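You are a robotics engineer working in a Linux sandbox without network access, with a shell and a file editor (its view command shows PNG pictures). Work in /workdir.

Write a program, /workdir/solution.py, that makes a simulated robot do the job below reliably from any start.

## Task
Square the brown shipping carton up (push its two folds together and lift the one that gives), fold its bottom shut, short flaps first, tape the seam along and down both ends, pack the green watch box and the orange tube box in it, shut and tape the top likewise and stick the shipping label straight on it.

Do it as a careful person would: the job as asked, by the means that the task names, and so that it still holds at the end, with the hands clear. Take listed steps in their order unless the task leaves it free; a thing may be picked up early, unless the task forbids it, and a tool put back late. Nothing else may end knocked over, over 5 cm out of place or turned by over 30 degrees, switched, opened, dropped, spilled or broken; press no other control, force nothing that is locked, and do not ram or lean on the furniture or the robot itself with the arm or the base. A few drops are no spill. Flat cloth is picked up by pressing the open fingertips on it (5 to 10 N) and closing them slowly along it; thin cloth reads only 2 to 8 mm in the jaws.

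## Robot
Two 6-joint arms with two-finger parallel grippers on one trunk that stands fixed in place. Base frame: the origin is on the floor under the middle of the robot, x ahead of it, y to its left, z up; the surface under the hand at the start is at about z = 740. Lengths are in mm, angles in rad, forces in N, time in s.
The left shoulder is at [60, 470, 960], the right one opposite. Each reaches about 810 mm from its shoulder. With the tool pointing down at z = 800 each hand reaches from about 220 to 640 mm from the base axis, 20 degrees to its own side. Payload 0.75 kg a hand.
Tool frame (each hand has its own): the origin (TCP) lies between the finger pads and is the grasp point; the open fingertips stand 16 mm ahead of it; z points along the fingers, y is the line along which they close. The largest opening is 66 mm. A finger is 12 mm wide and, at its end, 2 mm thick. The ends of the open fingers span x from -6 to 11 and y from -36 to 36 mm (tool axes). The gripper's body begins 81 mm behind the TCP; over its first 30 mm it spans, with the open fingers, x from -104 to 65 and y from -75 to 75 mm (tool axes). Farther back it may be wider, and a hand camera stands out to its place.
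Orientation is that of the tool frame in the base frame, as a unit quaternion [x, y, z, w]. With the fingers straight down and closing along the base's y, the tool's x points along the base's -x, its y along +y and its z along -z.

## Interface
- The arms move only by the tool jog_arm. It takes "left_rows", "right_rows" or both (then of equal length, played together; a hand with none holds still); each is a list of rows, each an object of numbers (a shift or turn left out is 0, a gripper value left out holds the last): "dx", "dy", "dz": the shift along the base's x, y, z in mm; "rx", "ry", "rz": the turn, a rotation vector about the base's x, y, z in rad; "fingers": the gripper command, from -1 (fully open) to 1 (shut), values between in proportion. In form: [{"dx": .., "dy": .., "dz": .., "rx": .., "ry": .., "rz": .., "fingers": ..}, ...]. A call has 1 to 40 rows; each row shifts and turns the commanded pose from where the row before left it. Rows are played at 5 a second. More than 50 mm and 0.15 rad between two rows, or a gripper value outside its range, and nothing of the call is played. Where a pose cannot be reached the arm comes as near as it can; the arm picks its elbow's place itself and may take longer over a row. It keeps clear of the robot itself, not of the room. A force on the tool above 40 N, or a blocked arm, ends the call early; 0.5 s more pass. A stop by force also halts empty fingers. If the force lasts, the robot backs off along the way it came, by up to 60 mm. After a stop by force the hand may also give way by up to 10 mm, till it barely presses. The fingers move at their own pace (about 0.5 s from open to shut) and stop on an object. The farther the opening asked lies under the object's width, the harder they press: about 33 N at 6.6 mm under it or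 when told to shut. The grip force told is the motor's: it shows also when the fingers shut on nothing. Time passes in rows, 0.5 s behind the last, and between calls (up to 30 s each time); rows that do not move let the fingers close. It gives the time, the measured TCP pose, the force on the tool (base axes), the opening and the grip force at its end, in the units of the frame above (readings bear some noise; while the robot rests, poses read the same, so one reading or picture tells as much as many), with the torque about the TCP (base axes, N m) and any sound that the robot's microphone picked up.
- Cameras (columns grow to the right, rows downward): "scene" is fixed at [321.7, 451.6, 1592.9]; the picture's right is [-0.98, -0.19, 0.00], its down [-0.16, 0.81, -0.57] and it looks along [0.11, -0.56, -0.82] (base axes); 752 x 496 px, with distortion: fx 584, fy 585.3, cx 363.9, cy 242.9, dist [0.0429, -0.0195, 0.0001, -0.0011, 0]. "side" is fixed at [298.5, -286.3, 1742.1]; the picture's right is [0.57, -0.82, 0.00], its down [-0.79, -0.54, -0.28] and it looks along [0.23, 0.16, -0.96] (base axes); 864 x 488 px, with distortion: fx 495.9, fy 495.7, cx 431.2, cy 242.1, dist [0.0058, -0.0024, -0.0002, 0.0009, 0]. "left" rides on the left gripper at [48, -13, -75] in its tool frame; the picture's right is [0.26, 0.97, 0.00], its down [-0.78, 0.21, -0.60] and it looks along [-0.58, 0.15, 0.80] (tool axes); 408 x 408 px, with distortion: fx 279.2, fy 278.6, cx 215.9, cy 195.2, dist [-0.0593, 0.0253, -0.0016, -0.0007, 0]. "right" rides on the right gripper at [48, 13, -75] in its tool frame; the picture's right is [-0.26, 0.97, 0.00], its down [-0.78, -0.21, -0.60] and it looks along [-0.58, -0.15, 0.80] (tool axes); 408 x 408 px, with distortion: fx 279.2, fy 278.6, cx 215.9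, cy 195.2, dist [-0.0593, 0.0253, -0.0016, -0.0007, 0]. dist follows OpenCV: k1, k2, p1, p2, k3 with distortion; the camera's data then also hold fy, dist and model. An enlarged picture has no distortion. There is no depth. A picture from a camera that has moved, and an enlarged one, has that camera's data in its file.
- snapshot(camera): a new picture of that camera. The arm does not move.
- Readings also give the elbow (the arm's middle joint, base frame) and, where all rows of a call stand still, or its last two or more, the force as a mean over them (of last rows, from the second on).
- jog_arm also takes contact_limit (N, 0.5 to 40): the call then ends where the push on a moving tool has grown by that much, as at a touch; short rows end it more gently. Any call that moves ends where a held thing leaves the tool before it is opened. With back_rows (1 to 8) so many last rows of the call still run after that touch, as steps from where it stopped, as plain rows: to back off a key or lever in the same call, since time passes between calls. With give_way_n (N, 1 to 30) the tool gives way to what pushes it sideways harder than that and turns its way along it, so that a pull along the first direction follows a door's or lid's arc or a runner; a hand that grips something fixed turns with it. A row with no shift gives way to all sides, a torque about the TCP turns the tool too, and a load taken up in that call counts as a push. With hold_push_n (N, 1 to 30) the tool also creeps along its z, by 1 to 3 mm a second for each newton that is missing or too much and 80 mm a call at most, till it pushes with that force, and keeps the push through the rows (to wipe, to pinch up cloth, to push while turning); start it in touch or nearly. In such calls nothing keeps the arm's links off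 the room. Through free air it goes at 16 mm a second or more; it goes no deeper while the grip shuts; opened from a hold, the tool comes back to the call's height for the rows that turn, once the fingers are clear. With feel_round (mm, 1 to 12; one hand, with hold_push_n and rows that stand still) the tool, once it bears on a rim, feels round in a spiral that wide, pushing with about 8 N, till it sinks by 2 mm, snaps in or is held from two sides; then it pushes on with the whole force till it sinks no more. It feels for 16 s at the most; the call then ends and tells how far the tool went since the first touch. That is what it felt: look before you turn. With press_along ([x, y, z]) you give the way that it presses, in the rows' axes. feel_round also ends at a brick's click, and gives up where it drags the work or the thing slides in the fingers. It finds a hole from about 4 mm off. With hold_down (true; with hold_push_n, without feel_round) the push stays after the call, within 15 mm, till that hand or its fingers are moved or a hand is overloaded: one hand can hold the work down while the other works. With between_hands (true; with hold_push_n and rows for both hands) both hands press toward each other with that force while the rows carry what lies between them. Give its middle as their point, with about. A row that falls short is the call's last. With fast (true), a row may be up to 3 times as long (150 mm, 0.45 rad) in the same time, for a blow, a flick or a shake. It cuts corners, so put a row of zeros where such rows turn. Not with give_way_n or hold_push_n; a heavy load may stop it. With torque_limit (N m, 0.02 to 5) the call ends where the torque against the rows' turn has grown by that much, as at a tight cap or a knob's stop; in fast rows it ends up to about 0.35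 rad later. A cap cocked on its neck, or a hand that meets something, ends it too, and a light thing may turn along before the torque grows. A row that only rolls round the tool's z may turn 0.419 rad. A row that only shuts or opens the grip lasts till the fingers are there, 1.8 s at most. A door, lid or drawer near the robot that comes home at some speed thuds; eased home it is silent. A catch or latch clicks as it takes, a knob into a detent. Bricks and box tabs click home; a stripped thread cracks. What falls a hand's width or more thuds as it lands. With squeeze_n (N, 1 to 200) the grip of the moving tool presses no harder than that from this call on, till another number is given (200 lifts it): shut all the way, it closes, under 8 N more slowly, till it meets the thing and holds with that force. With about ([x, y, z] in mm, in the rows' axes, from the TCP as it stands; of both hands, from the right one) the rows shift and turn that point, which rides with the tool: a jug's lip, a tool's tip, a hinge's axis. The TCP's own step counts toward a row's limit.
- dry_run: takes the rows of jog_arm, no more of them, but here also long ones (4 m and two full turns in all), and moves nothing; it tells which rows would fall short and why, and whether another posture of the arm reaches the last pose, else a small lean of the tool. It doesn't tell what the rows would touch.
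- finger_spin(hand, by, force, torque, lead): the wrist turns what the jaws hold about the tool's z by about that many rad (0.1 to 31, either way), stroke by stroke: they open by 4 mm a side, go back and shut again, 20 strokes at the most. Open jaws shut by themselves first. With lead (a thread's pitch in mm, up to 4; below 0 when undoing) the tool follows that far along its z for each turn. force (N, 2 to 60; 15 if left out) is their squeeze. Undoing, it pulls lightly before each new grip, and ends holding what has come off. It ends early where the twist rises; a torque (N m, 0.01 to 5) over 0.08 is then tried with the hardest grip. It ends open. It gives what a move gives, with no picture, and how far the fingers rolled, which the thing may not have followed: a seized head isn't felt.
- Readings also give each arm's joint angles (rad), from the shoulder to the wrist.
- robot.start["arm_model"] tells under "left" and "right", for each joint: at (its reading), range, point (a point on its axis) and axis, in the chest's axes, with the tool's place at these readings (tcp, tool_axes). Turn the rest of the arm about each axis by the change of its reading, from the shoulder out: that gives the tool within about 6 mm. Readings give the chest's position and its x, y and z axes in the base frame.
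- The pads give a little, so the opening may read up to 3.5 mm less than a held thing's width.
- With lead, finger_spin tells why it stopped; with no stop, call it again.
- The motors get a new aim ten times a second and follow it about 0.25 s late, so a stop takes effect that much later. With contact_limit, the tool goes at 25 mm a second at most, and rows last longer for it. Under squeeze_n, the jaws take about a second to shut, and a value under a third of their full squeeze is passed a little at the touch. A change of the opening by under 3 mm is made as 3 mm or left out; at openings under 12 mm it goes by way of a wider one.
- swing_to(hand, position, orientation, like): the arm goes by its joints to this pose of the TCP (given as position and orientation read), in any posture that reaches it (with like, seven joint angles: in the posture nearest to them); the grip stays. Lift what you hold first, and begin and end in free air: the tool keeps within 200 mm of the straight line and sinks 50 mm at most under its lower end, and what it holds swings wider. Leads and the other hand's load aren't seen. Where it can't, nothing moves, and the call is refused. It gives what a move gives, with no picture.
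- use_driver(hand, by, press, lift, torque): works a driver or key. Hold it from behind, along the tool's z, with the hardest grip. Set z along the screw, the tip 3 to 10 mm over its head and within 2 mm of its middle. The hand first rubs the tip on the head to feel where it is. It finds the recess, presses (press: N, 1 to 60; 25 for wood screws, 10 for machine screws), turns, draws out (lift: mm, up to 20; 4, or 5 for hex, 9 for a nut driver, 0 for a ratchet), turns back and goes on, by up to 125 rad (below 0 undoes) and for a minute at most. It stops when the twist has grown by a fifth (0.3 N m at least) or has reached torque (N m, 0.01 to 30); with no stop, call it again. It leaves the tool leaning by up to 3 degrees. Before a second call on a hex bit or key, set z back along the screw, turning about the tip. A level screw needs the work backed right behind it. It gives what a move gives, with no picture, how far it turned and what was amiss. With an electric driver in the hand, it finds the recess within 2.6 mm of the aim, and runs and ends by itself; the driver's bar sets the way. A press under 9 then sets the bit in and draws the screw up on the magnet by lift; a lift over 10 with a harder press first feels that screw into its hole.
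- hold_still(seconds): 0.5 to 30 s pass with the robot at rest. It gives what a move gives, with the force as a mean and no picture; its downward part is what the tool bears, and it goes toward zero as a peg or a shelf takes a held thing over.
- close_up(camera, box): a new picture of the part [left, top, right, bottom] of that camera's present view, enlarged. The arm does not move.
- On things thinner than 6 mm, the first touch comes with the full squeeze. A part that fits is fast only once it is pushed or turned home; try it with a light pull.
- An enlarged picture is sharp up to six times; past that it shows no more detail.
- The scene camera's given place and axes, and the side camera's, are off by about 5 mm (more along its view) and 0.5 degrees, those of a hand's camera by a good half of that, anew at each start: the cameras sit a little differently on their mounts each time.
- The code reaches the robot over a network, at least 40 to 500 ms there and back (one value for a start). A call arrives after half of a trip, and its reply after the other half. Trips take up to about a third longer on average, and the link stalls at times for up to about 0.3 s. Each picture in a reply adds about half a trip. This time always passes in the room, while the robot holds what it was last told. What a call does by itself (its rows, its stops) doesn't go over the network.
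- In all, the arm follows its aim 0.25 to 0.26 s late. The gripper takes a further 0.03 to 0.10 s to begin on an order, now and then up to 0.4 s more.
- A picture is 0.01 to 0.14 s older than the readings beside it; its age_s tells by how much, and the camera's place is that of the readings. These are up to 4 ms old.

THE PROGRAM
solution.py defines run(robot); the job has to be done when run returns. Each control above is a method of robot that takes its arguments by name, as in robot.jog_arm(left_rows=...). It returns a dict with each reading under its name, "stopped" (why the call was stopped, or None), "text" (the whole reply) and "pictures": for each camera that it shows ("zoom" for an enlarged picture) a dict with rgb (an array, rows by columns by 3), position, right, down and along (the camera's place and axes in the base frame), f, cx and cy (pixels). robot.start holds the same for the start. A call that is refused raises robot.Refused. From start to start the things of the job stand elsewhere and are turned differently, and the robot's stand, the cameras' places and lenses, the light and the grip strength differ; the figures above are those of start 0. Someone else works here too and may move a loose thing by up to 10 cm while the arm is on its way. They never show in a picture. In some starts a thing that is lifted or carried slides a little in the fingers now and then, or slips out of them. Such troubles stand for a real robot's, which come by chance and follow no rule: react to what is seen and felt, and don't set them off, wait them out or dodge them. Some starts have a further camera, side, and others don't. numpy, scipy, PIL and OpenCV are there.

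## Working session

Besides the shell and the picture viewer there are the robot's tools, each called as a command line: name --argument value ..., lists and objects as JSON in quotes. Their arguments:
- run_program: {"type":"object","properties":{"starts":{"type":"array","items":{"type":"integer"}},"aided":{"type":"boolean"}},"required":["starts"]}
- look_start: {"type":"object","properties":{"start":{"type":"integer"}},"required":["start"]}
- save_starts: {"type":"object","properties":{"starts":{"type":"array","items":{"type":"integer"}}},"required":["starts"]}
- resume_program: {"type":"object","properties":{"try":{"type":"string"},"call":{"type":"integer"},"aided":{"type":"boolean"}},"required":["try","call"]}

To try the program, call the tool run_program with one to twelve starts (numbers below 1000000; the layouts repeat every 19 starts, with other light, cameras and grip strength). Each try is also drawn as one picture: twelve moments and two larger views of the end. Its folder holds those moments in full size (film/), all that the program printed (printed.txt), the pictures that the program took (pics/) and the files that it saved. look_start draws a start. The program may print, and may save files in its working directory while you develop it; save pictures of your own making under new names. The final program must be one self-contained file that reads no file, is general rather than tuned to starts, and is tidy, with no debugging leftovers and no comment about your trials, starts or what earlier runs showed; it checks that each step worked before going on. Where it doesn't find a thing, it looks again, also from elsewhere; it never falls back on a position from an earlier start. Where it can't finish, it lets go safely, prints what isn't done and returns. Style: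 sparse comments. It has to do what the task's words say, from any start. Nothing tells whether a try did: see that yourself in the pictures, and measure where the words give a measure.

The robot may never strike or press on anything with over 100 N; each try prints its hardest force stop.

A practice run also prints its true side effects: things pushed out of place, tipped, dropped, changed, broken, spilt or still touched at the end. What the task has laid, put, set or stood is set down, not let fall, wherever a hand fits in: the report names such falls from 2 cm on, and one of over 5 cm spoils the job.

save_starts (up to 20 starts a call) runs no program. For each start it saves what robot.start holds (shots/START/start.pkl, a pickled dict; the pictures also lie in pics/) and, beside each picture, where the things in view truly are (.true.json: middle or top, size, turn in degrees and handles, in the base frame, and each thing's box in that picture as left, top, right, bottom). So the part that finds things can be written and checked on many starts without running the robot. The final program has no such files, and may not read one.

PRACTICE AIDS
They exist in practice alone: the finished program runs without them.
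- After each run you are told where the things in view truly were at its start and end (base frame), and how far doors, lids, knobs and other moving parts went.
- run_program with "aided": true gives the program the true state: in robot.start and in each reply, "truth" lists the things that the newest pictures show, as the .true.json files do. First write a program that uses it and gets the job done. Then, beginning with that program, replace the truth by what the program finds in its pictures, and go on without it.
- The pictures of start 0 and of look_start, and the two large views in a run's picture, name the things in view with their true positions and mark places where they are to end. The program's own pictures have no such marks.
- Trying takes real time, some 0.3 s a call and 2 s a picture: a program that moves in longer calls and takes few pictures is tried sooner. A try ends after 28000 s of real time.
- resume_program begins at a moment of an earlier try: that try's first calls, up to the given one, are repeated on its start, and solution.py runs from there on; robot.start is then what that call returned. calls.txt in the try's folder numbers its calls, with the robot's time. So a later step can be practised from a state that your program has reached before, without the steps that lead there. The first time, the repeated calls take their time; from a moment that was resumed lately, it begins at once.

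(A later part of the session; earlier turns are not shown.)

run_program --starts '[57,58,59,61,62,64,65,67]' --aided true

```text
start 57: the program ran to its end; ended at 862 s after 576 calls; force stops 0; side effects: post carton back bottom is still touched; picture: runs/075_start57/film.png
truly, at the start (base frame, mm): brown shipping carton middle [430.0, -148.0, 742.0], turned -90.0 degrees; green watch box middle [455.0, 100.0, 770.0], turned -77.0 degrees; brown shipping carton inside top [383.0, -148.0, 818.0], turned -90.0 degrees; orange tube box middle [483.0, 223.0, 768.0], turned 162.0 degrees; shipping label middle [604.0, 140.0, 815.0], turned -90.0 degrees; brown shipping carton back wall middle [431.0, -298.0, 751.0], turned to 178.0 degrees (shut 90.0, open 0.0); order board middle [420.0, 170.0, 744.0], turned -90.0 degrees; brown shipping carton back top flap middle [523.0, -297.0, 751.0], turned to 0.0 degrees (shut 90.0, open 0.0); brown shipping carton back bottom flap middle [340.0, -298.0, 751.0], turned to 0.0 degrees (shut 90.0, open 0.0); brown shipping carton left wall middle [430.0, -118.0, 748.0], turned to 2.0 degrees (shut 90.0, open 0.0); brown shipping carton front top flap middle [522.0, -147.0, 742.0], turned to 0.0 degrees (shut 90.0, open 0.0); brown shipping carton left top flap middle [517.0, -117.0, 748.0], turned to 0.0 degrees (shut 90.0, open 0.0); brown shipping carton front bottom flap middle [339.0, -148.0, 742.0], turned to 0.0 degrees (shut 90.0, open 0.0); brown shipping carton left bottom flap middle [343.0, -118.0, 748.0], turned to 0.0 degrees (shut 90.0, open 0.0); label feeder middle [630.0, 140.0, 777.0], turned -90.0 degrees; red tape gun middle [495.0, -510.0, 769.0], turned 10.0 degrees
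truly, at the end (base frame, mm): brown shipping carton middle [402.0, -20.0, 869.0], turned 180.0 degrees; green watch box middle [455.0, 100.0, 770.0], turned -77.0 degrees; brown shipping carton inside top [401.0, -96.0, 916.0], turned 180.0 degrees; orange tube box middle [483.0, 223.0, 768.0], turned 162.0 degrees; shipping label middle [604.0, 140.0, 815.0], turned -90.0 degrees; brown shipping carton back bottom flap middle [397.0, -135.0, 922.0], turned to 90.3 degrees (shut 90.0, open 0.0); brown shipping carton front bottom flap middle [402.0, -58.0, 922.0], turned to 89.9 degrees (shut 90.0, open 0.0); brown shipping carton right bottom flap middle [331.0, -97.0, 918.0], turned to 90.0 degrees (shut 90.0, open 0.0); brown shipping carton left bottom flap middle [468.0, -96.0, 918.0], turned to 90.0 degrees (shut 90.0, open 0.0); brown shipping carton back wall middle [397.0, -173.0, 869.0], turned to 91.6 degrees (shut 90.0, open 0.0); brown shipping carton right wall middle [292.0, -96.0, 869.0], turned to 88.4 degrees (shut 90.0, open 0.0); brown shipping carton left wall middle [506.0, -97.0, 869.0], turned to 88.4 degrees (shut 90.0, open 0.0); brown shipping carton back top flap middle [397.0, -172.0, 778.0], turned to 1.5 degrees (shut 90.0, open 0.0); brown shipping carton right top flap middle [292.0, -96.0, 782.0], turned to -0.0 degrees (shut 90.0, open 0.0); brown shipping carton front top flap middle [402.0, -20.0, 778.0], turned to 0.3 degrees (shut 90.0, open 0.0); brown shipping carton left top flap middle [506.0, -97.0, 782.0], turned to 0.0 degrees (shut 90.0, open 0.0)
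truly, parts that move: brown shipping carton back wall turns from 90 (shut) to 0 (open) degrees: 178 at the start, 45 to 178 on the way, 91.6 at the end; brown shipping carton back top flap turns from 90 (shut) to 0 (open) degrees: 0 at the start, -2.2 to 4.6 on the way, 1.5 at the end; brown shipping carton back bottom flap turns from 90 (shut) to 0 (open) degrees: 0 at the start, -83.2 to 90.5 on the way, 90.3 at the end; brown shipping carton left wall turns from 90 (shut) to 0 (open) degrees: 2 at the start, 2 to 135 on the way, 88.4 at the end; brown shipping carton front top flap turns from 90 (shut) to 0 (open) degrees: 0 at the start, -2.7 to 2.7 on the way, 0.3 at the end; brown shipping carton left top flap turns from 90 (shut) to 0 (open) degrees: 0 at the start, 0 to 0 on the way, 0 at the end; brown shipping carton front bottom flap turns from 90 (shut) to 0 (open) degrees: 0 at the start, -5.3 to 90.2 on the way, 89.9 at the end; brown shipping carton left bottom flap turns from 90 (shut) to 0 (open) degrees: 0 at the start, 0 to 166.4 on the way, 90 at the end

start 58: the program ran to its end; ended at 1272 s after 781 calls; force stops 0; side effects: none; picture: runs/075_start58/film.png
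truly, at the start (base frame, mm): brown shipping carton middle [387.0, -117.0, 742.0], turned -115.0 degrees; green watch box middle [409.0, 146.0, 770.0], turned 73.0 degrees; brown shipping carton inside top [344.0, -98.0, 818.0], turned -115.0 degrees; orange tube box middle [402.0, 275.0, 768.0], turned 111.0 degrees; shipping label middle [526.0, 94.0, 815.0], turned -68.0 degrees; order board middle [319.0, 205.0, 744.0], turned -93.0 degrees; label feeder middle [550.0, 104.0, 777.0], turned -68.0 degrees; brown shipping carton left bottom flap middle [320.0, -53.0, 748.0], turned to 0.0 degrees (shut 90.0, open 0.0); brown shipping carton front bottom flap middle [304.0, -79.0, 742.0], turned to 0.0 degrees (shut 90.0, open 0.0); brown shipping carton back bottom flap middle [241.0, -215.0, 751.0], turned to 0.0 degrees (shut 90.0, open 0.0); brown shipping carton left wall middle [400.0, -90.0, 748.0], turned to 2.0 degrees (shut 90.0, open 0.0); brown shipping carton back wall middle [324.0, -253.0, 751.0], turned to 178.0 degrees (shut 90.0, open 0.0); brown shipping carton left top flap middle [479.0, -127.0, 748.0], turned to 0.0 degrees (shut 90.0, open 0.0); brown shipping carton front top flap middle [470.0, -156.0, 742.0], turned to 0.0 degrees (shut 90.0, open 0.0); green shorts middle [614.0, 364.0, 773.0], its own corners (two of the hem, then the upper outer ends) [[604.0, 318.0, 741.0], [734.0, 327.0, 741.0], [733.0, 432.0, 746.0], [584.0, 457.0, 742.0]], the middle of its top edge [690.0, 384.0, 741.0], 18% lying open; brown shipping carton back top flap middle [407.0, -292.0, 751.0], turned to 0.0 degrees (shut 90.0, open 0.0)
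truly, at the end (base frame, mm): brown shipping carton middle [376.0, -23.0, 795.0], turned -1.0 degrees; green watch box middle [377.0, -118.0, 768.0], turned 105.0 degrees; brown shipping carton inside top [374.0, -99.0, 748.0], turned -1.0 degrees; orange tube box middle [379.0, -107.0, 808.0], turned 89.0 degrees; shipping label middle [375.0, -59.0, 850.0], turned -91.0 degrees; brown shipping carton back top flap middle [376.0, -138.0, 848.0], turned to 90.3 degrees (shut 90.0, open 0.0); red tape gun middle [385.0, -527.0, 769.0], turned 2.0 degrees; brown shipping carton back wall middle [375.0, -176.0, 795.0], turned to 91.0 degrees (shut 90.0, open 0.0); brown shipping carton left top flap middle [307.0, -97.0, 843.0], turned to 92.2 degrees (shut 90.0, open 0.0); order board middle [319.0, 205.0, 744.0], turned -93.0 degrees; brown shipping carton right top flap middle [444.0, -102.0, 843.0], turned to 92.1 degrees (shut 90.0, open 0.0); brown shipping carton front top flap middle [375.0, -61.0, 848.0], turned to 90.5 degrees (shut 90.0, open 0.0); brown shipping carton left wall middle [269.0, -97.0, 795.0], turned to 89.0 degrees (shut 90.0, open 0.0); brown shipping carton back bottom flap middle [376.0, -138.0, 742.0], turned to 90.0 degrees (shut 90.0, open 0.0); brown shipping carton right wall middle [482.0, -102.0, 795.0], turned to 89.0 degrees (shut 90.0, open 0.0); brown shipping carton left bottom flap middle [307.0, -97.0, 745.0], turned to 89.7 degrees (shut 90.0, open 0.0)
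truly, parts that move: brown shipping carton left bottom flap turns from 90 (shut) to 0 (open) degrees: 0 at the start, 0 to 166 on the way, 89.7 at the end; brown shipping carton front bottom flap turns from 90 (shut) to 0 (open) degrees: 0 at the start, -5.1 to 90.1 on the way, 90 at the end; brown shipping carton back bottom flap turns from 90 (shut) to 0 (open) degrees: 0 at the start, -85.2 to 90.5 on the way, 90 at the end; brown shipping carton left wall turns from 90 (shut) to 0 (open) degrees: 2 at the start, 2 to 135 on the way, 89 at the end; brown shipping carton back wall turns from 90 (shut) to 0 (open) degrees: 178 at the start, 45 to 178 on the way, 91 at the end; brown shipping carton left top flap turns from 90 (shut) to 0 (open) degrees: 0 at the start, 0 to 165.1 on the way, 92.2 at the end; brown shipping carton front top flap turns from 90 (shut) to 0 (open) degrees: 0 at the start, -69.5 to 90.5 on the way, 90.5 at the end; brown shipping carton back top flap turns from 90 (shut) to 0 (open) degrees: 0 at the start, -74.6 to 90.5 on the way, 90.3 at the end

start 59: the program ran to its end; ended at 1731 s after 1000 calls; force stops 0; side effects: none; picture: runs/075_start59/film.png
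truly, at the start (base frame, mm): brown shipping carton middle [452.0, -154.0, 742.0], turned -93.0 degrees; green watch box middle [367.0, 266.0, 770.0], turned 20.0 degrees; brown shipping carton inside top [405.0, -151.0, 818.0], turned -93.0 degrees; orange tube box middle [503.0, 209.0, 768.0], turned -124.0 degrees; shipping label middle [614.0, 163.0, 815.0], turned -96.0 degrees; order board middle [409.0, 217.0, 744.0], turned -99.0 degrees; brown shipping carton left bottom flap middle [366.0, -118.0, 748.0], turned to 0.0 degrees (shut 90.0, open 0.0); brown shipping carton front bottom flap middle [361.0, -148.0, 742.0], turned to 0.0 degrees (shut 90.0, open 0.0); brown shipping carton left wall middle [454.0, -124.0, 748.0], turned to 2.0 degrees (shut 90.0, open 0.0); brown shipping carton back bottom flap middle [352.0, -298.0, 751.0], turned to 0.0 degrees (shut 90.0, open 0.0); brown shipping carton right bottom flap middle [354.0, -328.0, 744.0], turned to -0.0 degrees (shut 90.0, open 0.0); brown shipping carton left top flap middle [541.0, -129.0, 748.0], turned to 0.0 degrees (shut 90.0, open 0.0); brown shipping carton back wall middle [443.0, -303.0, 751.0], turned to 178.0 degrees (shut 90.0, open 0.0); label feeder middle [640.0, 161.0, 777.0], turned -96.0 degrees; brown shipping carton front top flap middle [543.0, -159.0, 742.0], turned to 0.0 degrees (shut 90.0, open 0.0); brown shipping carton right wall middle [441.0, -333.0, 744.0], turned to 2.0 degrees (shut 90.0, open 0.0)
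truly, at the end (base frame, mm): brown shipping carton middle [393.0, -27.0, 795.0], turned -1.0 degrees; green watch box middle [397.0, -122.0, 764.0], turned 91.0 degrees; brown shipping carton inside top [391.0, -103.0, 748.0], turned -1.0 degrees; orange tube box middle [400.0, -113.0, 804.0], turned 91.0 degrees; shipping label middle [391.0, -66.0, 850.0], turned -91.0 degrees; order board middle [409.0, 217.0, 744.0], turned -99.0 degrees; red tape gun middle [488.0, -484.0, 769.0], turned 0.0 degrees
truly, parts that move: brown shipping carton left bottom flap turns from 90 (shut) to 0 (open) degrees: 0 at the start, 0 to 168.6 on the way, 89.7 at the end; brown shipping carton front bottom flap turns from 90 (shut) to 0 (open) degrees: 0 at the start, -4.5 to 90.3 on the way, 90 at the end; brown shipping carton left wall turns from 90 (shut) to 0 (open) degrees: 2 at the start, 2 to 135 on the way, 88.5 at the end; brown shipping carton back bottom flap turns from 90 (shut) to 0 (open) degrees: 0 at the start, -86.5 to 90.5 on the way, 90 at the end; brown shipping carton right bottom flap turns from 90 (shut) to 0 (open) degrees: -0 at the start, -0 to 167.9 on the way, 89.7 at the end; brown shipping carton left top flap turns from 90 (shut) to 0 (open) degrees: 0 at the start, 0 to 166.7 on the way, 90.5 at the end; brown shipping carton back wall turns from 90 (shut) to 0 (open) degrees: 178 at the start, 45 to 178 on the way, 91.5 at the end; brown shipping carton front top flap turns from 90 (shut) to 0 (open) degrees: 0 at the start, -66.1 to 90.1 on the way, 90.1 at the end

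start 61: the program ran to its end; ended at 1236 s after 755 calls; force stops 0; side effects: post carton front bottom is still touched; post gun is still touched; picture: runs/075_start61/film.png
truly, at the start (base frame, mm): brown shipping carton middle [382.0, -276.0, 742.0], turned -83.0 degrees; green watch box middle [401.0, -6.0, 770.0], turned -123.0 degrees; brown shipping carton inside top [335.0, -282.0, 818.0], turned -83.0 degrees; orange tube box middle [261.0, 107.0, 764.0], turned 10.0 degrees; shipping label middle [517.0, -24.0, 815.0], turned -107.0 degrees; order board middle [336.0, 26.0, 744.0], turned -78.0 degrees; brown shipping carton back wall middle [399.0, -425.0, 751.0], turned to 178.0 degrees (shut 90.0, open 0.0); brown shipping carton back bottom flap middle [309.0, -436.0, 751.0], turned to 0.0 degrees (shut 90.0, open 0.0); brown shipping carton right wall middle [403.0, -455.0, 744.0], turned to 2.0 degrees (shut 90.0, open 0.0); brown shipping carton back top flap middle [490.0, -415.0, 751.0], turned to 0.0 degrees (shut 90.0, open 0.0); brown shipping carton left wall middle [379.0, -246.0, 748.0], turned to 2.0 degrees (shut 90.0, open 0.0); brown shipping carton right bottom flap middle [316.0, -465.0, 744.0], turned to -0.0 degrees (shut 90.0, open 0.0); brown shipping carton front bottom flap middle [291.0, -287.0, 742.0], turned to 0.0 degrees (shut 90.0, open 0.0); brown shipping carton left bottom flap middle [292.0, -257.0, 748.0], turned to 0.0 degrees (shut 90.0, open 0.0); brown shipping carton right top flap middle [490.0, -445.0, 744.0], turned to -0.0 degrees (shut 90.0, open 0.0); brown shipping carton front top flap middle [473.0, -266.0, 742.0], turned to 0.0 degrees (shut 90.0, open 0.0)
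truly, at the end (base frame, mm): green watch box middle [401.0, -6.0, 770.0], turned -123.0 degrees; brown shipping carton inside top [369.0, -184.0, 916.0], turned -180.0 degrees; orange tube box middle [261.0, 107.0, 764.0], turned 10.0 degrees; shipping label middle [517.0, -24.0, 815.0], turned -107.0 degrees; brown shipping carton front bottom flap middle [369.0, -145.0, 922.0], turned to 89.8 degrees (shut 90.0, open 0.0); red tape gun middle [174.0, -265.0, 1069.0], turned 37.0 degrees; brown shipping carton left bottom flap middle [438.0, -184.0, 918.0], turned to 90.0 degrees (shut 90.0, open 0.0); brown shipping carton right bottom flap middle [300.0, -184.0, 918.0], turned to 90.0 degrees (shut 90.0, open 0.0); brown shipping carton back bottom flap middle [370.0, -223.0, 922.0], turned to 90.3 degrees (shut 90.0, open 0.0); brown shipping carton left wall middle [476.0, -184.0, 869.0], turned to 90.3 degrees (shut 90.0, open 0.0); brown shipping carton right wall middle [262.0, -184.0, 869.0], turned to 90.3 degrees (shut 90.0, open 0.0); brown shipping carton back wall middle [370.0, -261.0, 869.0], turned to 89.7 degrees (shut 90.0, open 0.0); brown shipping carton front top flap middle [369.0, -108.0, 778.0], turned to 1.5 degrees (shut 90.0, open 0.0); brown shipping carton left top flap middle [476.0, -184.0, 782.0], turned to 0.0 degrees (shut 90.0, open 0.0); brown shipping carton right top flap middle [262.0, -184.0, 782.0], turned to -0.0 degrees (shut 90.0, open 0.0); brown shipping carton back top flap middle [370.0, -260.0, 778.0], turned to 0.5 degrees (shut 90.0, open 0.0)
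truly, parts that move: brown shipping carton back wall turns from 90 (shut) to 0 (open) degrees: 178 at the start, 45 to 178 on the way, 89.7 at the end; brown shipping carton back bottom flap turns from 90 (shut) to 0 (open) degrees: 0 at the start, -87.9 to 90.4 on the way, 90.3 at the end; brown shipping carton right wall turns from 90 (shut) to 0 (open) degrees: 2 at the start, 2 to 135 on the way, 90.3 at the end; brown shipping carton back top flap turns from 90 (shut) to 0 (open) degrees: 0 at the start, -1.7 to 5.4 on the way, 0.5 at the end; brown shipping carton left wall turns from 90 (shut) to 0 (open) degrees: 2 at the start, 2 to 135 on the way, 90.3 at the end; brown shipping carton right bottom flap turns from 90 (shut) to 0 (open) degrees: -0 at the start, -0 to 160.9 on the way, 90 at the end; brown shipping carton front bottom flap turns from 90 (shut) to 0 (open) degrees: 0 at the start, -4.9 to 89.9 on the way, 89.8 at the end; brown shipping carton left bottom flap turns from 90 (shut) to 0 (open) degrees: 0 at the start, 0 to 165.1 on the way, 90 at the end

start 62: the program ran to its end; ended at 1184 s after 708 calls; force stops 0; side effects: none; picture: runs/075_start62/film.png
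truly, at the start (base frame, mm): brown shipping carton middle [378.0, -127.0, 742.0], turned -83.0 degrees; green watch box middle [333.0, 130.0, 768.0], turned -163.0 degrees; brown shipping carton inside top [331.0, -133.0, 818.0], turned -83.0 degrees; orange tube box middle [468.0, 262.0, 768.0], turned -81.0 degrees; shipping label middle [575.0, 116.0, 815.0], turned -83.0 degrees; order board middle [396.0, 208.0, 744.0], turned -105.0 degrees; brown shipping carton left bottom flap middle [287.0, -108.0, 748.0], turned to 0.0 degrees (shut 90.0, open 0.0); brown shipping carton front bottom flap middle [287.0, -138.0, 742.0], turned to 0.0 degrees (shut 90.0, open 0.0); brown shipping carton left wall middle [374.0, -97.0, 748.0], turned to 2.0 degrees (shut 90.0, open 0.0); brown shipping carton back bottom flap middle [304.0, -287.0, 751.0], turned to 0.0 degrees (shut 90.0, open 0.0); brown shipping carton back wall middle [395.0, -276.0, 751.0], turned to 178.0 degrees (shut 90.0, open 0.0); brown shipping carton left top flap middle [461.0, -87.0, 748.0], turned to 0.0 degrees (shut 90.0, open 0.0); brown shipping carton front top flap middle [468.0, -117.0, 742.0], turned to 0.0 degrees (shut 90.0, open 0.0); brown shipping carton back top flap middle [486.0, -266.0, 751.0], turned to 0.0 degrees (shut 90.0, open 0.0); label feeder middle [601.0, 119.0, 777.0], turned -83.0 degrees
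truly, at the end (base frame, mm): brown shipping carton middle [370.0, -27.0, 795.0], turned -1.0 degrees; green watch box middle [369.0, -120.0, 766.0], turned -92.0 degrees; brown shipping carton inside top [369.0, -104.0, 748.0], turned -1.0 degrees; orange tube box middle [370.0, -113.0, 806.0], turned 91.0 degrees; shipping label middle [369.0, -65.0, 850.0], turned -90.0 degrees; brown shipping carton back top flap middle [370.0, -143.0, 848.0], turned to 90.2 degrees (shut 90.0, open 0.0); brown shipping carton back wall middle [369.0, -181.0, 795.0], turned to 90.4 degrees (shut 90.0, open 0.0); red tape gun middle [424.0, -497.0, 769.0], turned 11.0 degrees; brown shipping carton left top flap middle [301.0, -103.0, 844.0], turned to 90.0 degrees (shut 90.0, open 0.0); brown shipping carton right top flap middle [439.0, -105.0, 844.0], turned to 90.0 degrees (shut 90.0, open 0.0); brown shipping carton front top flap middle [370.0, -65.0, 848.0], turned to 90.3 degrees (shut 90.0, open 0.0); brown shipping carton left wall middle [263.0, -103.0, 795.0], turned to 89.6 degrees (shut 90.0, open 0.0); order board middle [396.0, 208.0, 744.0], turned -105.0 degrees; brown shipping carton back bottom flap middle [370.0, -143.0, 742.0], turned to 90.0 degrees (shut 90.0, open 0.0); brown shipping carton right wall middle [477.0, -106.0, 795.0], turned to 89.6 degrees (shut 90.0, open 0.0); brown shipping carton left bottom flap middle [301.0, -103.0, 745.0], turned to 89.7 degrees (shut 90.0, open 0.0)
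truly, parts that move: brown shipping carton left bottom flap turns from 90 (shut) to 0 (open) degrees: 0 at the start, 0 to 167.2 on the way, 89.7 at the end; brown shipping carton front bottom flap turns from 90 (shut) to 0 (open) degrees: 0 at the start, -5.4 to 90.5 on the way, 90 at the end; brown shipping carton left wall turns from 90 (shut) to 0 (open) degrees: 2 at the start, 2 to 135 on the way, 89.6 at the end; brown shipping carton back bottom flap turns from 90 (shut) to 0 (open) degrees: 0 at the start, -79.9 to 90.6 on the way, 90 at the end; brown shipping carton back wall turns from 90 (shut) to 0 (open) degrees: 178 at the start, 45 to 178 on the way, 90.4 at the end; brown shipping carton left top flap turns from 90 (shut) to 0 (open) degrees: 0 at the start, 0 to 165 on the way, 90 at the end; brown shipping carton front top flap turns from 90 (shut) to 0 (open) degrees: 0 at the start, -68.3 to 90.3 on the way, 90.3 at the end; brown shipping carton back top flap turns from 90 (shut) to 0 (open) degrees: 0 at the start, -74 to 90.3 on the way, 90.2 at the end

start 64: the program ran to its end; ended at 2347 s after 1526 calls; force stops 0; side effects: none; picture: runs/075_start64/film.png
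truly, at the start (base frame, mm): brown shipping carton middle [421.0, -81.0, 742.0], turned -68.0 degrees; green watch box middle [308.0, 314.0, 770.0], turned 12.0 degrees; brown shipping carton inside top [377.0, -99.0, 818.0], turned -68.0 degrees; orange tube box middle [452.0, 242.0, 768.0], turned 82.0 degrees; shipping label middle [563.0, 163.0, 815.0], turned -91.0 degrees; order board middle [357.0, 230.0, 744.0], turned -97.0 degrees; brown shipping carton left bottom flap middle [328.0, -86.0, 748.0], turned to 0.0 degrees (shut 90.0, open 0.0); brown shipping carton front bottom flap middle [336.0, -115.0, 742.0], turned to 0.0 degrees (shut 90.0, open 0.0); brown shipping carton left wall middle [409.0, -53.0, 748.0], turned to 2.0 degrees (shut 90.0, open 0.0); brown shipping carton back bottom flap middle [391.0, -254.0, 751.0], turned to 0.0 degrees (shut 90.0, open 0.0); brown shipping carton back wall middle [476.0, -221.0, 751.0], turned to 178.0 degrees (shut 90.0, open 0.0); label feeder middle [589.0, 163.0, 777.0], turned -91.0 degrees; brown shipping carton left top flap middle [491.0, -21.0, 748.0], turned to 0.0 degrees (shut 90.0, open 0.0); brown shipping carton front top flap middle [505.0, -47.0, 742.0], turned to 0.0 degrees (shut 90.0, open 0.0); brown shipping carton back top flap middle [561.0, -187.0, 751.0], turned to 0.0 degrees (shut 90.0, open 0.0); red tape gun middle [435.0, -445.0, 769.0], turned 17.0 degrees
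truly, at the end (base frame, mm): brown shipping carton middle [375.0, -13.0, 869.0], turned -175.0 degrees; green watch box middle [308.0, 314.0, 770.0], turned 12.0 degrees; brown shipping carton inside top [381.0, -90.0, 916.0], turned -175.0 degrees; orange tube box middle [452.0, 242.0, 768.0], turned 82.0 degrees; shipping label middle [563.0, 163.0, 815.0], turned -91.0 degrees; brown shipping carton back bottom flap middle [385.0, -128.0, 922.0], turned to 90.2 degrees (shut 90.0, open 0.0); brown shipping carton right bottom flap middle [313.0, -95.0, 918.0], turned to 90.2 degrees (shut 90.0, open 0.0); brown shipping carton back wall middle [388.0, -166.0, 869.0], turned to 89.8 degrees (shut 90.0, open 0.0); brown shipping carton front bottom flap middle [378.0, -51.0, 922.0], turned to 89.9 degrees (shut 90.0, open 0.0); brown shipping carton right wall middle [275.0, -99.0, 869.0], turned to 90.2 degrees (shut 90.0, open 0.0); brown shipping carton left bottom flap middle [450.0, -84.0, 918.0], turned to 89.9 degrees (shut 90.0, open 0.0); brown shipping carton left wall middle [488.0, -81.0, 869.0], turned to 90.2 degrees (shut 90.0, open 0.0); brown shipping carton back top flap middle [388.0, -166.0, 778.0], turned to 0.7 degrees (shut 90.0, open 0.0)
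truly, parts that move: brown shipping carton left bottom flap turns from 90 (shut) to 0 (open) degrees: 0 at the start, 0 to 165.2 on the way, 89.9 at the end; brown shipping carton front bottom flap turns from 90 (shut) to 0 (open) degrees: 0 at the start, -4.6 to 90.7 on the way, 89.9 at the end; brown shipping carton left wall turns from 90 (shut) to 0 (open) degrees: 2 at the start, 2 to 135 on the way, 90.2 at the end; brown shipping carton back bottom flap turns from 90 (shut) to 0 (open) degrees: 0 at the start, -91.2 to 90.7 on the way, 90.2 at the end; brown shipping carton back wall turns from 90 (shut) to 0 (open) degrees: 178 at the start, 45 to 178 on the way, 89.8 at the end; brown shipping carton left top flap turns from 90 (shut) to 0 (open) degrees: 0 at the start, 0 to 0 on the way, 0 at the end; brown shipping carton front top flap turns from 90 (shut) to 0 (open) degrees: 0 at the start, -2.8 to 2.5 on the way, 1.9 at the end; brown shipping carton back top flap turns from 90 (shut) to 0 (open) degrees: 0 at the start, -0.8 to 4.4 on the way, 0.7 at the end

start 65: the program ran to its end; ended at 1496 s after 886 calls; force stops 0; side effects: none; picture: runs/075_start65/film.png
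truly, at the start (base frame, mm): brown shipping carton middle [408.0, -348.0, 742.0], turned 68.0 degrees; green watch box middle [324.0, 153.0, 770.0], turned -9.0 degrees; brown shipping carton inside top [452.0, -366.0, 818.0], turned 68.0 degrees; orange tube box middle [456.0, 17.0, 768.0], turned -176.0 degrees; shipping label middle [566.0, 10.0, 815.0], turned -83.0 degrees; brown shipping carton left bottom flap middle [478.0, -408.0, 748.0], turned to 0.0 degrees (shut 90.0, open 0.0); brown shipping carton left wall middle [397.0, -376.0, 748.0], turned to 2.0 degrees (shut 90.0, open 0.0); brown shipping carton front bottom flap middle [493.0, -382.0, 742.0], turned to 0.0 degrees (shut 90.0, open 0.0); brown shipping carton left top flap middle [316.0, -344.0, 748.0], turned to 0.0 degrees (shut 90.0, open 0.0); brown shipping carton front top flap middle [323.0, -315.0, 742.0], turned to 0.0 degrees (shut 90.0, open 0.0); brown shipping carton back bottom flap middle [548.0, -242.0, 751.0], turned to 0.0 degrees (shut 90.0, open 0.0); brown shipping carton back wall middle [463.0, -209.0, 751.0], turned to 178.0 degrees (shut 90.0, open 0.0); red tape gun middle [460.0, -629.0, 769.0], turned 3.0 degrees; order board middle [377.0, 75.0, 744.0], turned -92.0 degrees; brown shipping carton back top flap middle [378.0, -175.0, 751.0], turned to 0.0 degrees (shut 90.0, open 0.0); label feeder middle [591.0, 13.0, 777.0], turned -83.0 degrees
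truly, at the end (base frame, mm): brown shipping carton middle [363.0, -62.0, 795.0], turned 0.0 degrees; green watch box middle [358.0, -157.0, 767.0], turned 105.0 degrees; brown shipping carton inside top [363.0, -139.0, 748.0], turned 0.0 degrees; orange tube box middle [356.0, -153.0, 807.0], turned 90.0 degrees; shipping label middle [360.0, -98.0, 850.0], turned -88.0 degrees; brown shipping carton back top flap middle [364.0, -177.0, 848.0], turned to 90.1 degrees (shut 90.0, open 0.0); brown shipping carton back wall middle [364.0, -215.0, 795.0], turned to 90.5 degrees (shut 90.0, open 0.0); brown shipping carton left top flap middle [295.0, -139.0, 844.0], turned to 90.0 degrees (shut 90.0, open 0.0); brown shipping carton right top flap middle [432.0, -138.0, 844.0], turned to 90.0 degrees (shut 90.0, open 0.0); brown shipping carton front top flap middle [363.0, -100.0, 848.0], turned to 90.3 degrees (shut 90.0, open 0.0); brown shipping carton left wall middle [257.0, -139.0, 795.0], turned to 89.5 degrees (shut 90.0, open 0.0); brown shipping carton back bottom flap middle [364.0, -177.0, 742.0], turned to 90.0 degrees (shut 90.0, open 0.0); brown shipping carton left bottom flap middle [295.0, -139.0, 745.0], turned to 89.7 degrees (shut 90.0, open 0.0); brown shipping carton right wall middle [470.0, -138.0, 795.0], turned to 89.5 degrees (shut 90.0, open 0.0); red tape gun middle [462.0, -630.0, 769.0], turned 2.0 degrees; brown shipping carton front bottom flap middle [363.0, -100.0, 742.0], turned to 90.0 degrees (shut 90.0, open 0.0)
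truly, parts that move: brown shipping carton left bottom flap turns from 90 (shut) to 0 (open) degrees: 0 at the start, 0 to 165.1 on the way, 89.7 at the end; brown shipping carton left wall turns from 90 (shut) to 0 (open) degrees: 2 at the start, 2 to 135 on the way, 89.5 at the end; brown shipping carton front bottom flap turns from 90 (shut) to 0 (open) degrees: 0 at the start, -4 to 90.4 on the way, 90 at the end; brown shipping carton left top flap turns from 90 (shut) to 0 (open) degrees: 0 at the start, 0 to 165.7 on the way, 90 at the end; brown shipping carton front top flap turns from 90 (shut) to 0 (open) degrees: 0 at the start, -68.5 to 90.3 on the way, 90.3 at the end; brown shipping carton back bottom flap turns from 90 (shut) to 0 (open) degrees: 0 at the start, -80 to 90.5 on the way, 90 at the end; brown shipping carton back wall turns from 90 (shut) to 0 (open) degrees: 178 at the start, 45 to 178 on the way, 90.5 at the end; brown shipping carton back top flap turns from 90 (shut) to 0 (open) degrees: 0 at the start, -73.8 to 90.3 on the way, 90.1 at the end

start 67: the program ran to its end; ended at 1704 s after 1137 calls; force stops 0; side effects: none; picture: runs/075_start67/film.png
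truly, at the start (base frame, mm): brown shipping carton middle [384.0, -96.0, 742.0], turned -85.0 degrees; green watch box middle [329.0, 306.0, 770.0], turned -102.0 degrees; brown shipping carton inside top [338.0, -100.0, 818.0], turned -85.0 degrees; orange tube box middle [430.0, 216.0, 768.0], turned -2.0 degrees; shipping label middle [558.0, 194.0, 815.0], turned -77.0 degrees; brown shipping carton left wall middle [382.0, -66.0, 748.0], turned to 2.0 degrees (shut 90.0, open 0.0); brown shipping carton back wall middle [397.0, -246.0, 751.0], turned to 178.0 degrees (shut 90.0, open 0.0); brown shipping carton left bottom flap middle [295.0, -74.0, 748.0], turned to 0.0 degrees (shut 90.0, open 0.0); brown shipping carton front bottom flap middle [293.0, -104.0, 742.0], turned to 0.0 degrees (shut 90.0, open 0.0); brown shipping carton left top flap middle [469.0, -59.0, 748.0], turned to 0.0 degrees (shut 90.0, open 0.0); brown shipping carton front top flap middle [475.0, -89.0, 742.0], turned to 0.0 degrees (shut 90.0, open 0.0); brown shipping carton back bottom flap middle [306.0, -254.0, 751.0], turned to 0.0 degrees (shut 90.0, open 0.0); brown shipping carton back top flap middle [488.0, -238.0, 751.0], turned to 0.0 degrees (shut 90.0, open 0.0); order board middle [374.0, 269.0, 744.0], turned -81.0 degrees; label feeder middle [583.0, 200.0, 777.0], turned -77.0 degrees; red tape gun middle [434.0, -417.0, 769.0], turned 3.0 degrees
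truly, at the end (base frame, mm): brown shipping carton middle [360.0, -32.0, 795.0], turned 1.0 degrees; green watch box middle [366.0, -132.0, 764.0], turned 92.0 degrees; brown shipping carton inside top [362.0, -108.0, 748.0], turned 1.0 degrees; orange tube box middle [365.0, -122.0, 804.0], turned 92.0 degrees; shipping label middle [361.0, -69.0, 850.0], turned -88.0 degrees; brown shipping carton back top flap middle [366.0, -147.0, 848.0], turned to 90.2 degrees (shut 90.0, open 0.0); red tape gun middle [436.0, -421.0, 769.0], turned 2.0 degrees; brown shipping carton back wall middle [366.0, -185.0, 795.0], turned to 91.2 degrees (shut 90.0, open 0.0); order board middle [374.0, 269.0, 744.0], turned -81.0 degrees; brown shipping carton left top flap middle [294.0, -110.0, 844.0], turned to 90.0 degrees (shut 90.0, open 0.0); brown shipping carton right top flap middle [432.0, -107.0, 844.0], turned to 90.0 degrees (shut 90.0, open 0.0); brown shipping carton front top flap middle [361.0, -70.0, 848.0], turned to 90.3 degrees (shut 90.0, open 0.0); brown shipping carton left wall middle [256.0, -111.0, 795.0], turned to 88.8 degrees (shut 90.0, open 0.0); brown shipping carton back bottom flap middle [366.0, -147.0, 742.0], turned to 90.0 degrees (shut 90.0, open 0.0); brown shipping carton left bottom flap middle [294.0, -110.0, 745.0], turned to 89.7 degrees (shut 90.0, open 0.0); brown shipping carton right wall middle [470.0, -106.0, 795.0], turned to 88.8 degrees (shut 90.0, open 0.0)
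truly, parts that move: brown shipping carton left wall turns from 90 (shut) to 0 (open) degrees: 2 at the start, 2 to 135 on the way, 88.8 at the end; brown shipping carton back wall turns from 90 (shut) to 0 (open) degrees: 178 at the start, 45 to 178 on the way, 91.2 at the end; brown shipping carton left bottom flap turns from 90 (shut) to 0 (open) degrees: 0 at the start, 0 to 167.2 on the way, 89.7 at the end; brown shipping carton front bottom flap turns from 90 (shut) to 0 (open) degrees: 0 at the start, -4.1 to 90.4 on the way, 90 at the end; brown shipping carton left top flap turns from 90 (shut) to 0 (open) degrees: 0 at the start, 0 to 163.5 on the way, 90 at the end; brown shipping carton front top flap turns from 90 (shut) to 0 (open) degrees: 0 at the start, -67.1 to 90.3 on the way, 90.3 at the end; brown shipping carton back bottom flap turns from 90 (shut) to 0 (open) degrees: 0 at the start, -87.3 to 90.4 on the way, 90 at the end; brown shipping carton back top flap turns from 90 (shut) to 0 (open) degrees: 0 at the start, -73.8 to 90.4 on the way, 90.2 at the end
```

```bash
cd /workdir; dev/lg "" "^== end|TROUBLE|GAVE|VISION|TAPE|askew|force on|thud" | cut -c1-140; python3 dev/tapes.py 075 | cut -c1-170
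```

```text
#### 075_start57
TROUBLE something slipped out of the right hand
  TAPE seam not heard
  NOTE heard: snap, thud / stopped in row 18 (right hand): the held thing left the tool; the commanded pose is now the measured one
TROUBLE something slipped out of the right hand
TROUBLE the gun is not to be seen
TROUBLE the gun is not to be seen
GAVE UP the gun is not to be seen
#### 075_start58
  TAPE (False,)
  TAPE (True,)
  TAPE (True,)
  planned ('askew', 0.27133160884829466)
== end t=1272 calls 781 cpu 71
#### 075_start59
  VISION FAIL
  TAPE seam not heard
  TAPE (False,)
  TAPE seam not heard
  TAPE (False,)
  TAPE (True,)
  TAPE (False,)
  TAPE (True,)
  planned ('askew', -0.5426632176965893)
== end t=1731 calls 1000 cpu 82
#### 075_start61
  TAPE not begun
TROUBLE the tape gun was held up
TROUBLE the right wrist cannot swing over (it found no way there; nothing moved)
  TAPE seam not heard
TROUBLE the right wrist cannot swing over (it found no way there; nothing moved)
TROUBLE the right wrist cannot swing over (it found no way there; nothing moved)
GAVE UP the right wrist cannot swing over (it found no way there; nothing moved)
#### 075_start62
  TAPE (True,)
  TAPE (True,)
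  planned ('askew', 2.162087948736893)
== end t=1184 calls 708 cpu 67
#### 075_start64
  TAPE seam not heard
  TAPE (False,)
  TAPE seam not heard
  TAPE (False,)
  TAPE seam not heard
  TAPE (False,)
TROUBLE the tape does not run all along the seam
  TAPE seam not heard
  NOTE heard: thud / stopped in row 24 (right hand): the held thing left the tool; the commanded pose is now the measured one
TROUBLE something slipped out of the right hand
  TAPE not begun
  TAPE seam not heard
  TAPE (False,)
  NOTE heard: thud / stopped in row 4 (right hand): the held thing left the tool; the commanded pose is now the measured one
TROUBLE something slipped out of the right hand
  TAPE seam not heard
  TAPE (False,)
  TAPE seam not heard
  TAPE (False,)
  TAPE seam not heard
  TAPE (False,)
TROUBLE the tape does not run all along the seam
  TAPE seam not heard
  TAPE (False,)
  TAPE seam not heard
  TAPE (False,)
  TAPE seam not heard
  TAPE (False,)
GAVE UP the tape does not run all along the seam
#### 075_start65
  TAPE seam not heard
  TAPE (False,)
  TAPE (True,)
  TAPE (True,)
  planned ('askew', 1.0853264353931786)
== end t=1496 calls 886 cpu 86
#### 075_start67
  TAPE (False,)
  TAPE (False,)
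  TAPE (False,)
TROUBLE the tape does not run all along the seam
  TAPE (True,)
  TAPE (False,)
  TAPE (True,)
  planned ('askew', 0.0)
== end t=1704 calls 1137 cpu 92
57 4 |***** 70:-3/3  asid:-2/2 ***** -100:-3/-3  -100:1/0 S -100:5/-1  FALSE
57 4  afte:0/-6 ** end:-13,-67  !! something slipped out of the right hand
58 4 |***** 70:-4/4  asid:-4/3 ***** -100:-2/4  -100:-1/6  -100:0/5 S afte:-1/5 *** end:-1,-60  FALSE
58 4 |***** 70:-4/-3  asid:-4/-3 ***** -100:-3/-8  afte:-1/-8 ** end:-18,-66  OK
58 11 |*S***** 70:-5/-7 * asid:-5/-7 ***** -100:1/-4  afte:-1/-5 **S* end:-19,-63  OK
59 4 |***** 70:-5/1  asid:-4/2 ***** -100:-4/-4  -100:-3/-1 S -100:0/1  FALSE
59 4  afte:-2/-3 *** end:-6,-58  FALSE
59 4 |***** 70:-6/-7  asid:-6/-5 ***** -100:-6/-9  -100:-2/-5 S -100:-3/-6  FALSE
59 4  afte:-3/-7 *** end:-14,-62  FALSE
59 4 |***** 70:-6/-8  asid:-6/-8 ***** -100:-2/-6  afte:-3/-7 *** end:-20,-64  OK
59 11 |*S***** 70:-3/4  asid:-3/4 ****** -100:-6/3  -100:-8/1  -100:-6/2 S* afte:-3/7 ***S* end:-4,-57  FALSE
59 11 |*S***** 70:-7/-7  asid:-7/-7 ***** -100:-2/-2  afte:-4/-2 **S* end:-13,-65  OK
61 4 | FALSE
61 4 |***** 70:-4/0  asid:-4/1 ***** -100:-5/-1  -100:-2/3  -100:-3/1  !! the tape gun was held up
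61 4 |***** 70:-1/-3  asid:-1/-3 ***** -100:-5/-6  !! the right wrist cannot swing over (it foun
61 4 |*** 70:-6/8  asid:-4/9 ***** -100:-6/6  -100:-4/9 S -100:-3/10  FALSE
61 4 |***** 70:-6/-4  asid:-5/-6 ***** -100:-7/-5  -100:-3/-1  -100:-3/-1  !! the right wrist cannot swing over (it foun
62 4 |***** 70:-4/-4  asid:-4/-3 ***** -100:-5/-9  -100:-3/-6  -100:-3/-8  afte:-4/-9 ** end:-20,-65  OK
62 11 |*S***** 70:-4/-6  asid:-4/-6 ***** -100:-5/-7  -100:-4/-7  -100:-2/-3  afte:-2/-6 ***S* end:-12,-59  OK
64 4 |*S* 70:-7/8  asid:-6/9 ***** -100:-5/6  -100:-1/11 S -100:3/10  FALSE
64 4  afte:-1/6 *** end:3,-61  FALSE
64 4 |***** 70:-3/-6  asid:-4/-6 ***** -100:-4/-11  -100:-3/-9 S -100:1/-6  FALSE
64 4  afte:-3/-12  end:-19,-66  FALSE
64 4 |***** 70:-4/-8  asid:-4/-8 ***** -100:-4/-9  -100:-1/-6 S -100:0/-5  FALSE
64 4  afte:-2/-11 * end:-19,-65  FALSE
64 4 |***** 70:-6/-4  asid:-5/-4 ***** -100:-6/-8  -100:-1/-4 S -100:3/-4  FALSE
64 4  afte:-1/-7 ** end:-12,-61  !! something slipped out of the right hand
64 4 | FALSE
64 4 |***** 70:-3/-4  asid:-3/-4 ***** -100:-6/-8  -100:-4/-7 S -100:-1/-5  FALSE
64 4  afte:-3/-10 * end:-17,-64  FALSE
64 4 | !! something slipped out of the right hand
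64 4 |***** 70:-3/-3  asid:-3/-3 ***** -100:-5/-7  -100:-2/-4 S -100:0/-3  FALSE
64 4  afte:-1/-7 ** end:-15,-64  FALSE
64 4 |***** 70:-4/-1  asid:-3/-1 ***** -100:-6/-6  -100:-3/-3 S -100:1/-1  FALSE
64 4  afte:-4/-9 *** end:-9,-60  FALSE
64 4 |***** 70:-5/-7  asid:-5/-7 ***** -100:-7/-10  -100:-3/-6 S -100:-1/-5  FALSE
64 4  afte:-5/-10 ** end:-15,-62  FALSE
64 4 |***** 70:-5/3  asid:-5/3 ***** -100:-7/1  -100:-4/3 S -100:2/4  FALSE
64 4  afte:-5/-3 ** end:-4,-60  FALSE
64 4 |***** 70:-6/-3  asid:-5/-5 ***** -100:-5/-6  -100:-2/-3 S -100:2/0  FALSE
64 4  afte:0/-12 * end:-17,-64  FALSE
64 4 |***** 70:-4/3  asid:-3/3 ***** -100:-7/-1  -100:-2/5 S -100:5/6  FALSE
64 4  afte:0/1 ** end:-6,-64  FALSE
65 4 |***** 70:-5/-5  asid:-5/-4 ***** -100:-3/-7  -100:-1/-5 S -100:-1/-5  FALSE
65 4  afte:1/-9 ** end:-19,-64  FALSE
65 4 |***** 70:-5/-6 * asid:-5/-7 ***** -100:-1/-2  afte:0/-10 ** end:-20,-64  OK
65 11 |*S***** 70:-4/-3  asid:-4/-3 ***** -100:0/1  afte:2/-5 **S* end:-18,-59  OK
67 4 |***** 70:-5/-7  asid:-4/-6 ***** -100:-2/-7  afte:-4/-12 * end:-22,-65  FALSE
67 4 |***** 70:-4/-7  asid:-4/-7 ***** -100:-4/-9  -100:-1/-4  -100:-2/-6  afte:0/-9 * end:-17,-64  FALSE
67 4 |***** 70:-6/-9  asid:-6/-9 ***** -100:-4/-9  -100:-1/-5  -100:-1/-7 S afte:-1/-10 ** end:-19,-67  FALSE
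67 4 |***** 70:-3/-8  asid:-3/-6 ***** -100:-4/-8  -100:-3/-7  -100:-3/-6  afte:-1/-8 *** end:-16,-61  OK
67 11 |*S***** 70:-3/-2  asid:-3/-5 ***** -100:-4/-7  -100:-3/-5  -100:-2/-5 S afte:-3/-9 ***S* end:-12,-54  FALSE
67 11 |*S***** 70:-4/-8  asid:-4/-8 ***** -100:-3/-8  -100:-2/-5  -100:-1/-4  afte:-2/-7 **S* end:-16,-59  OK
```

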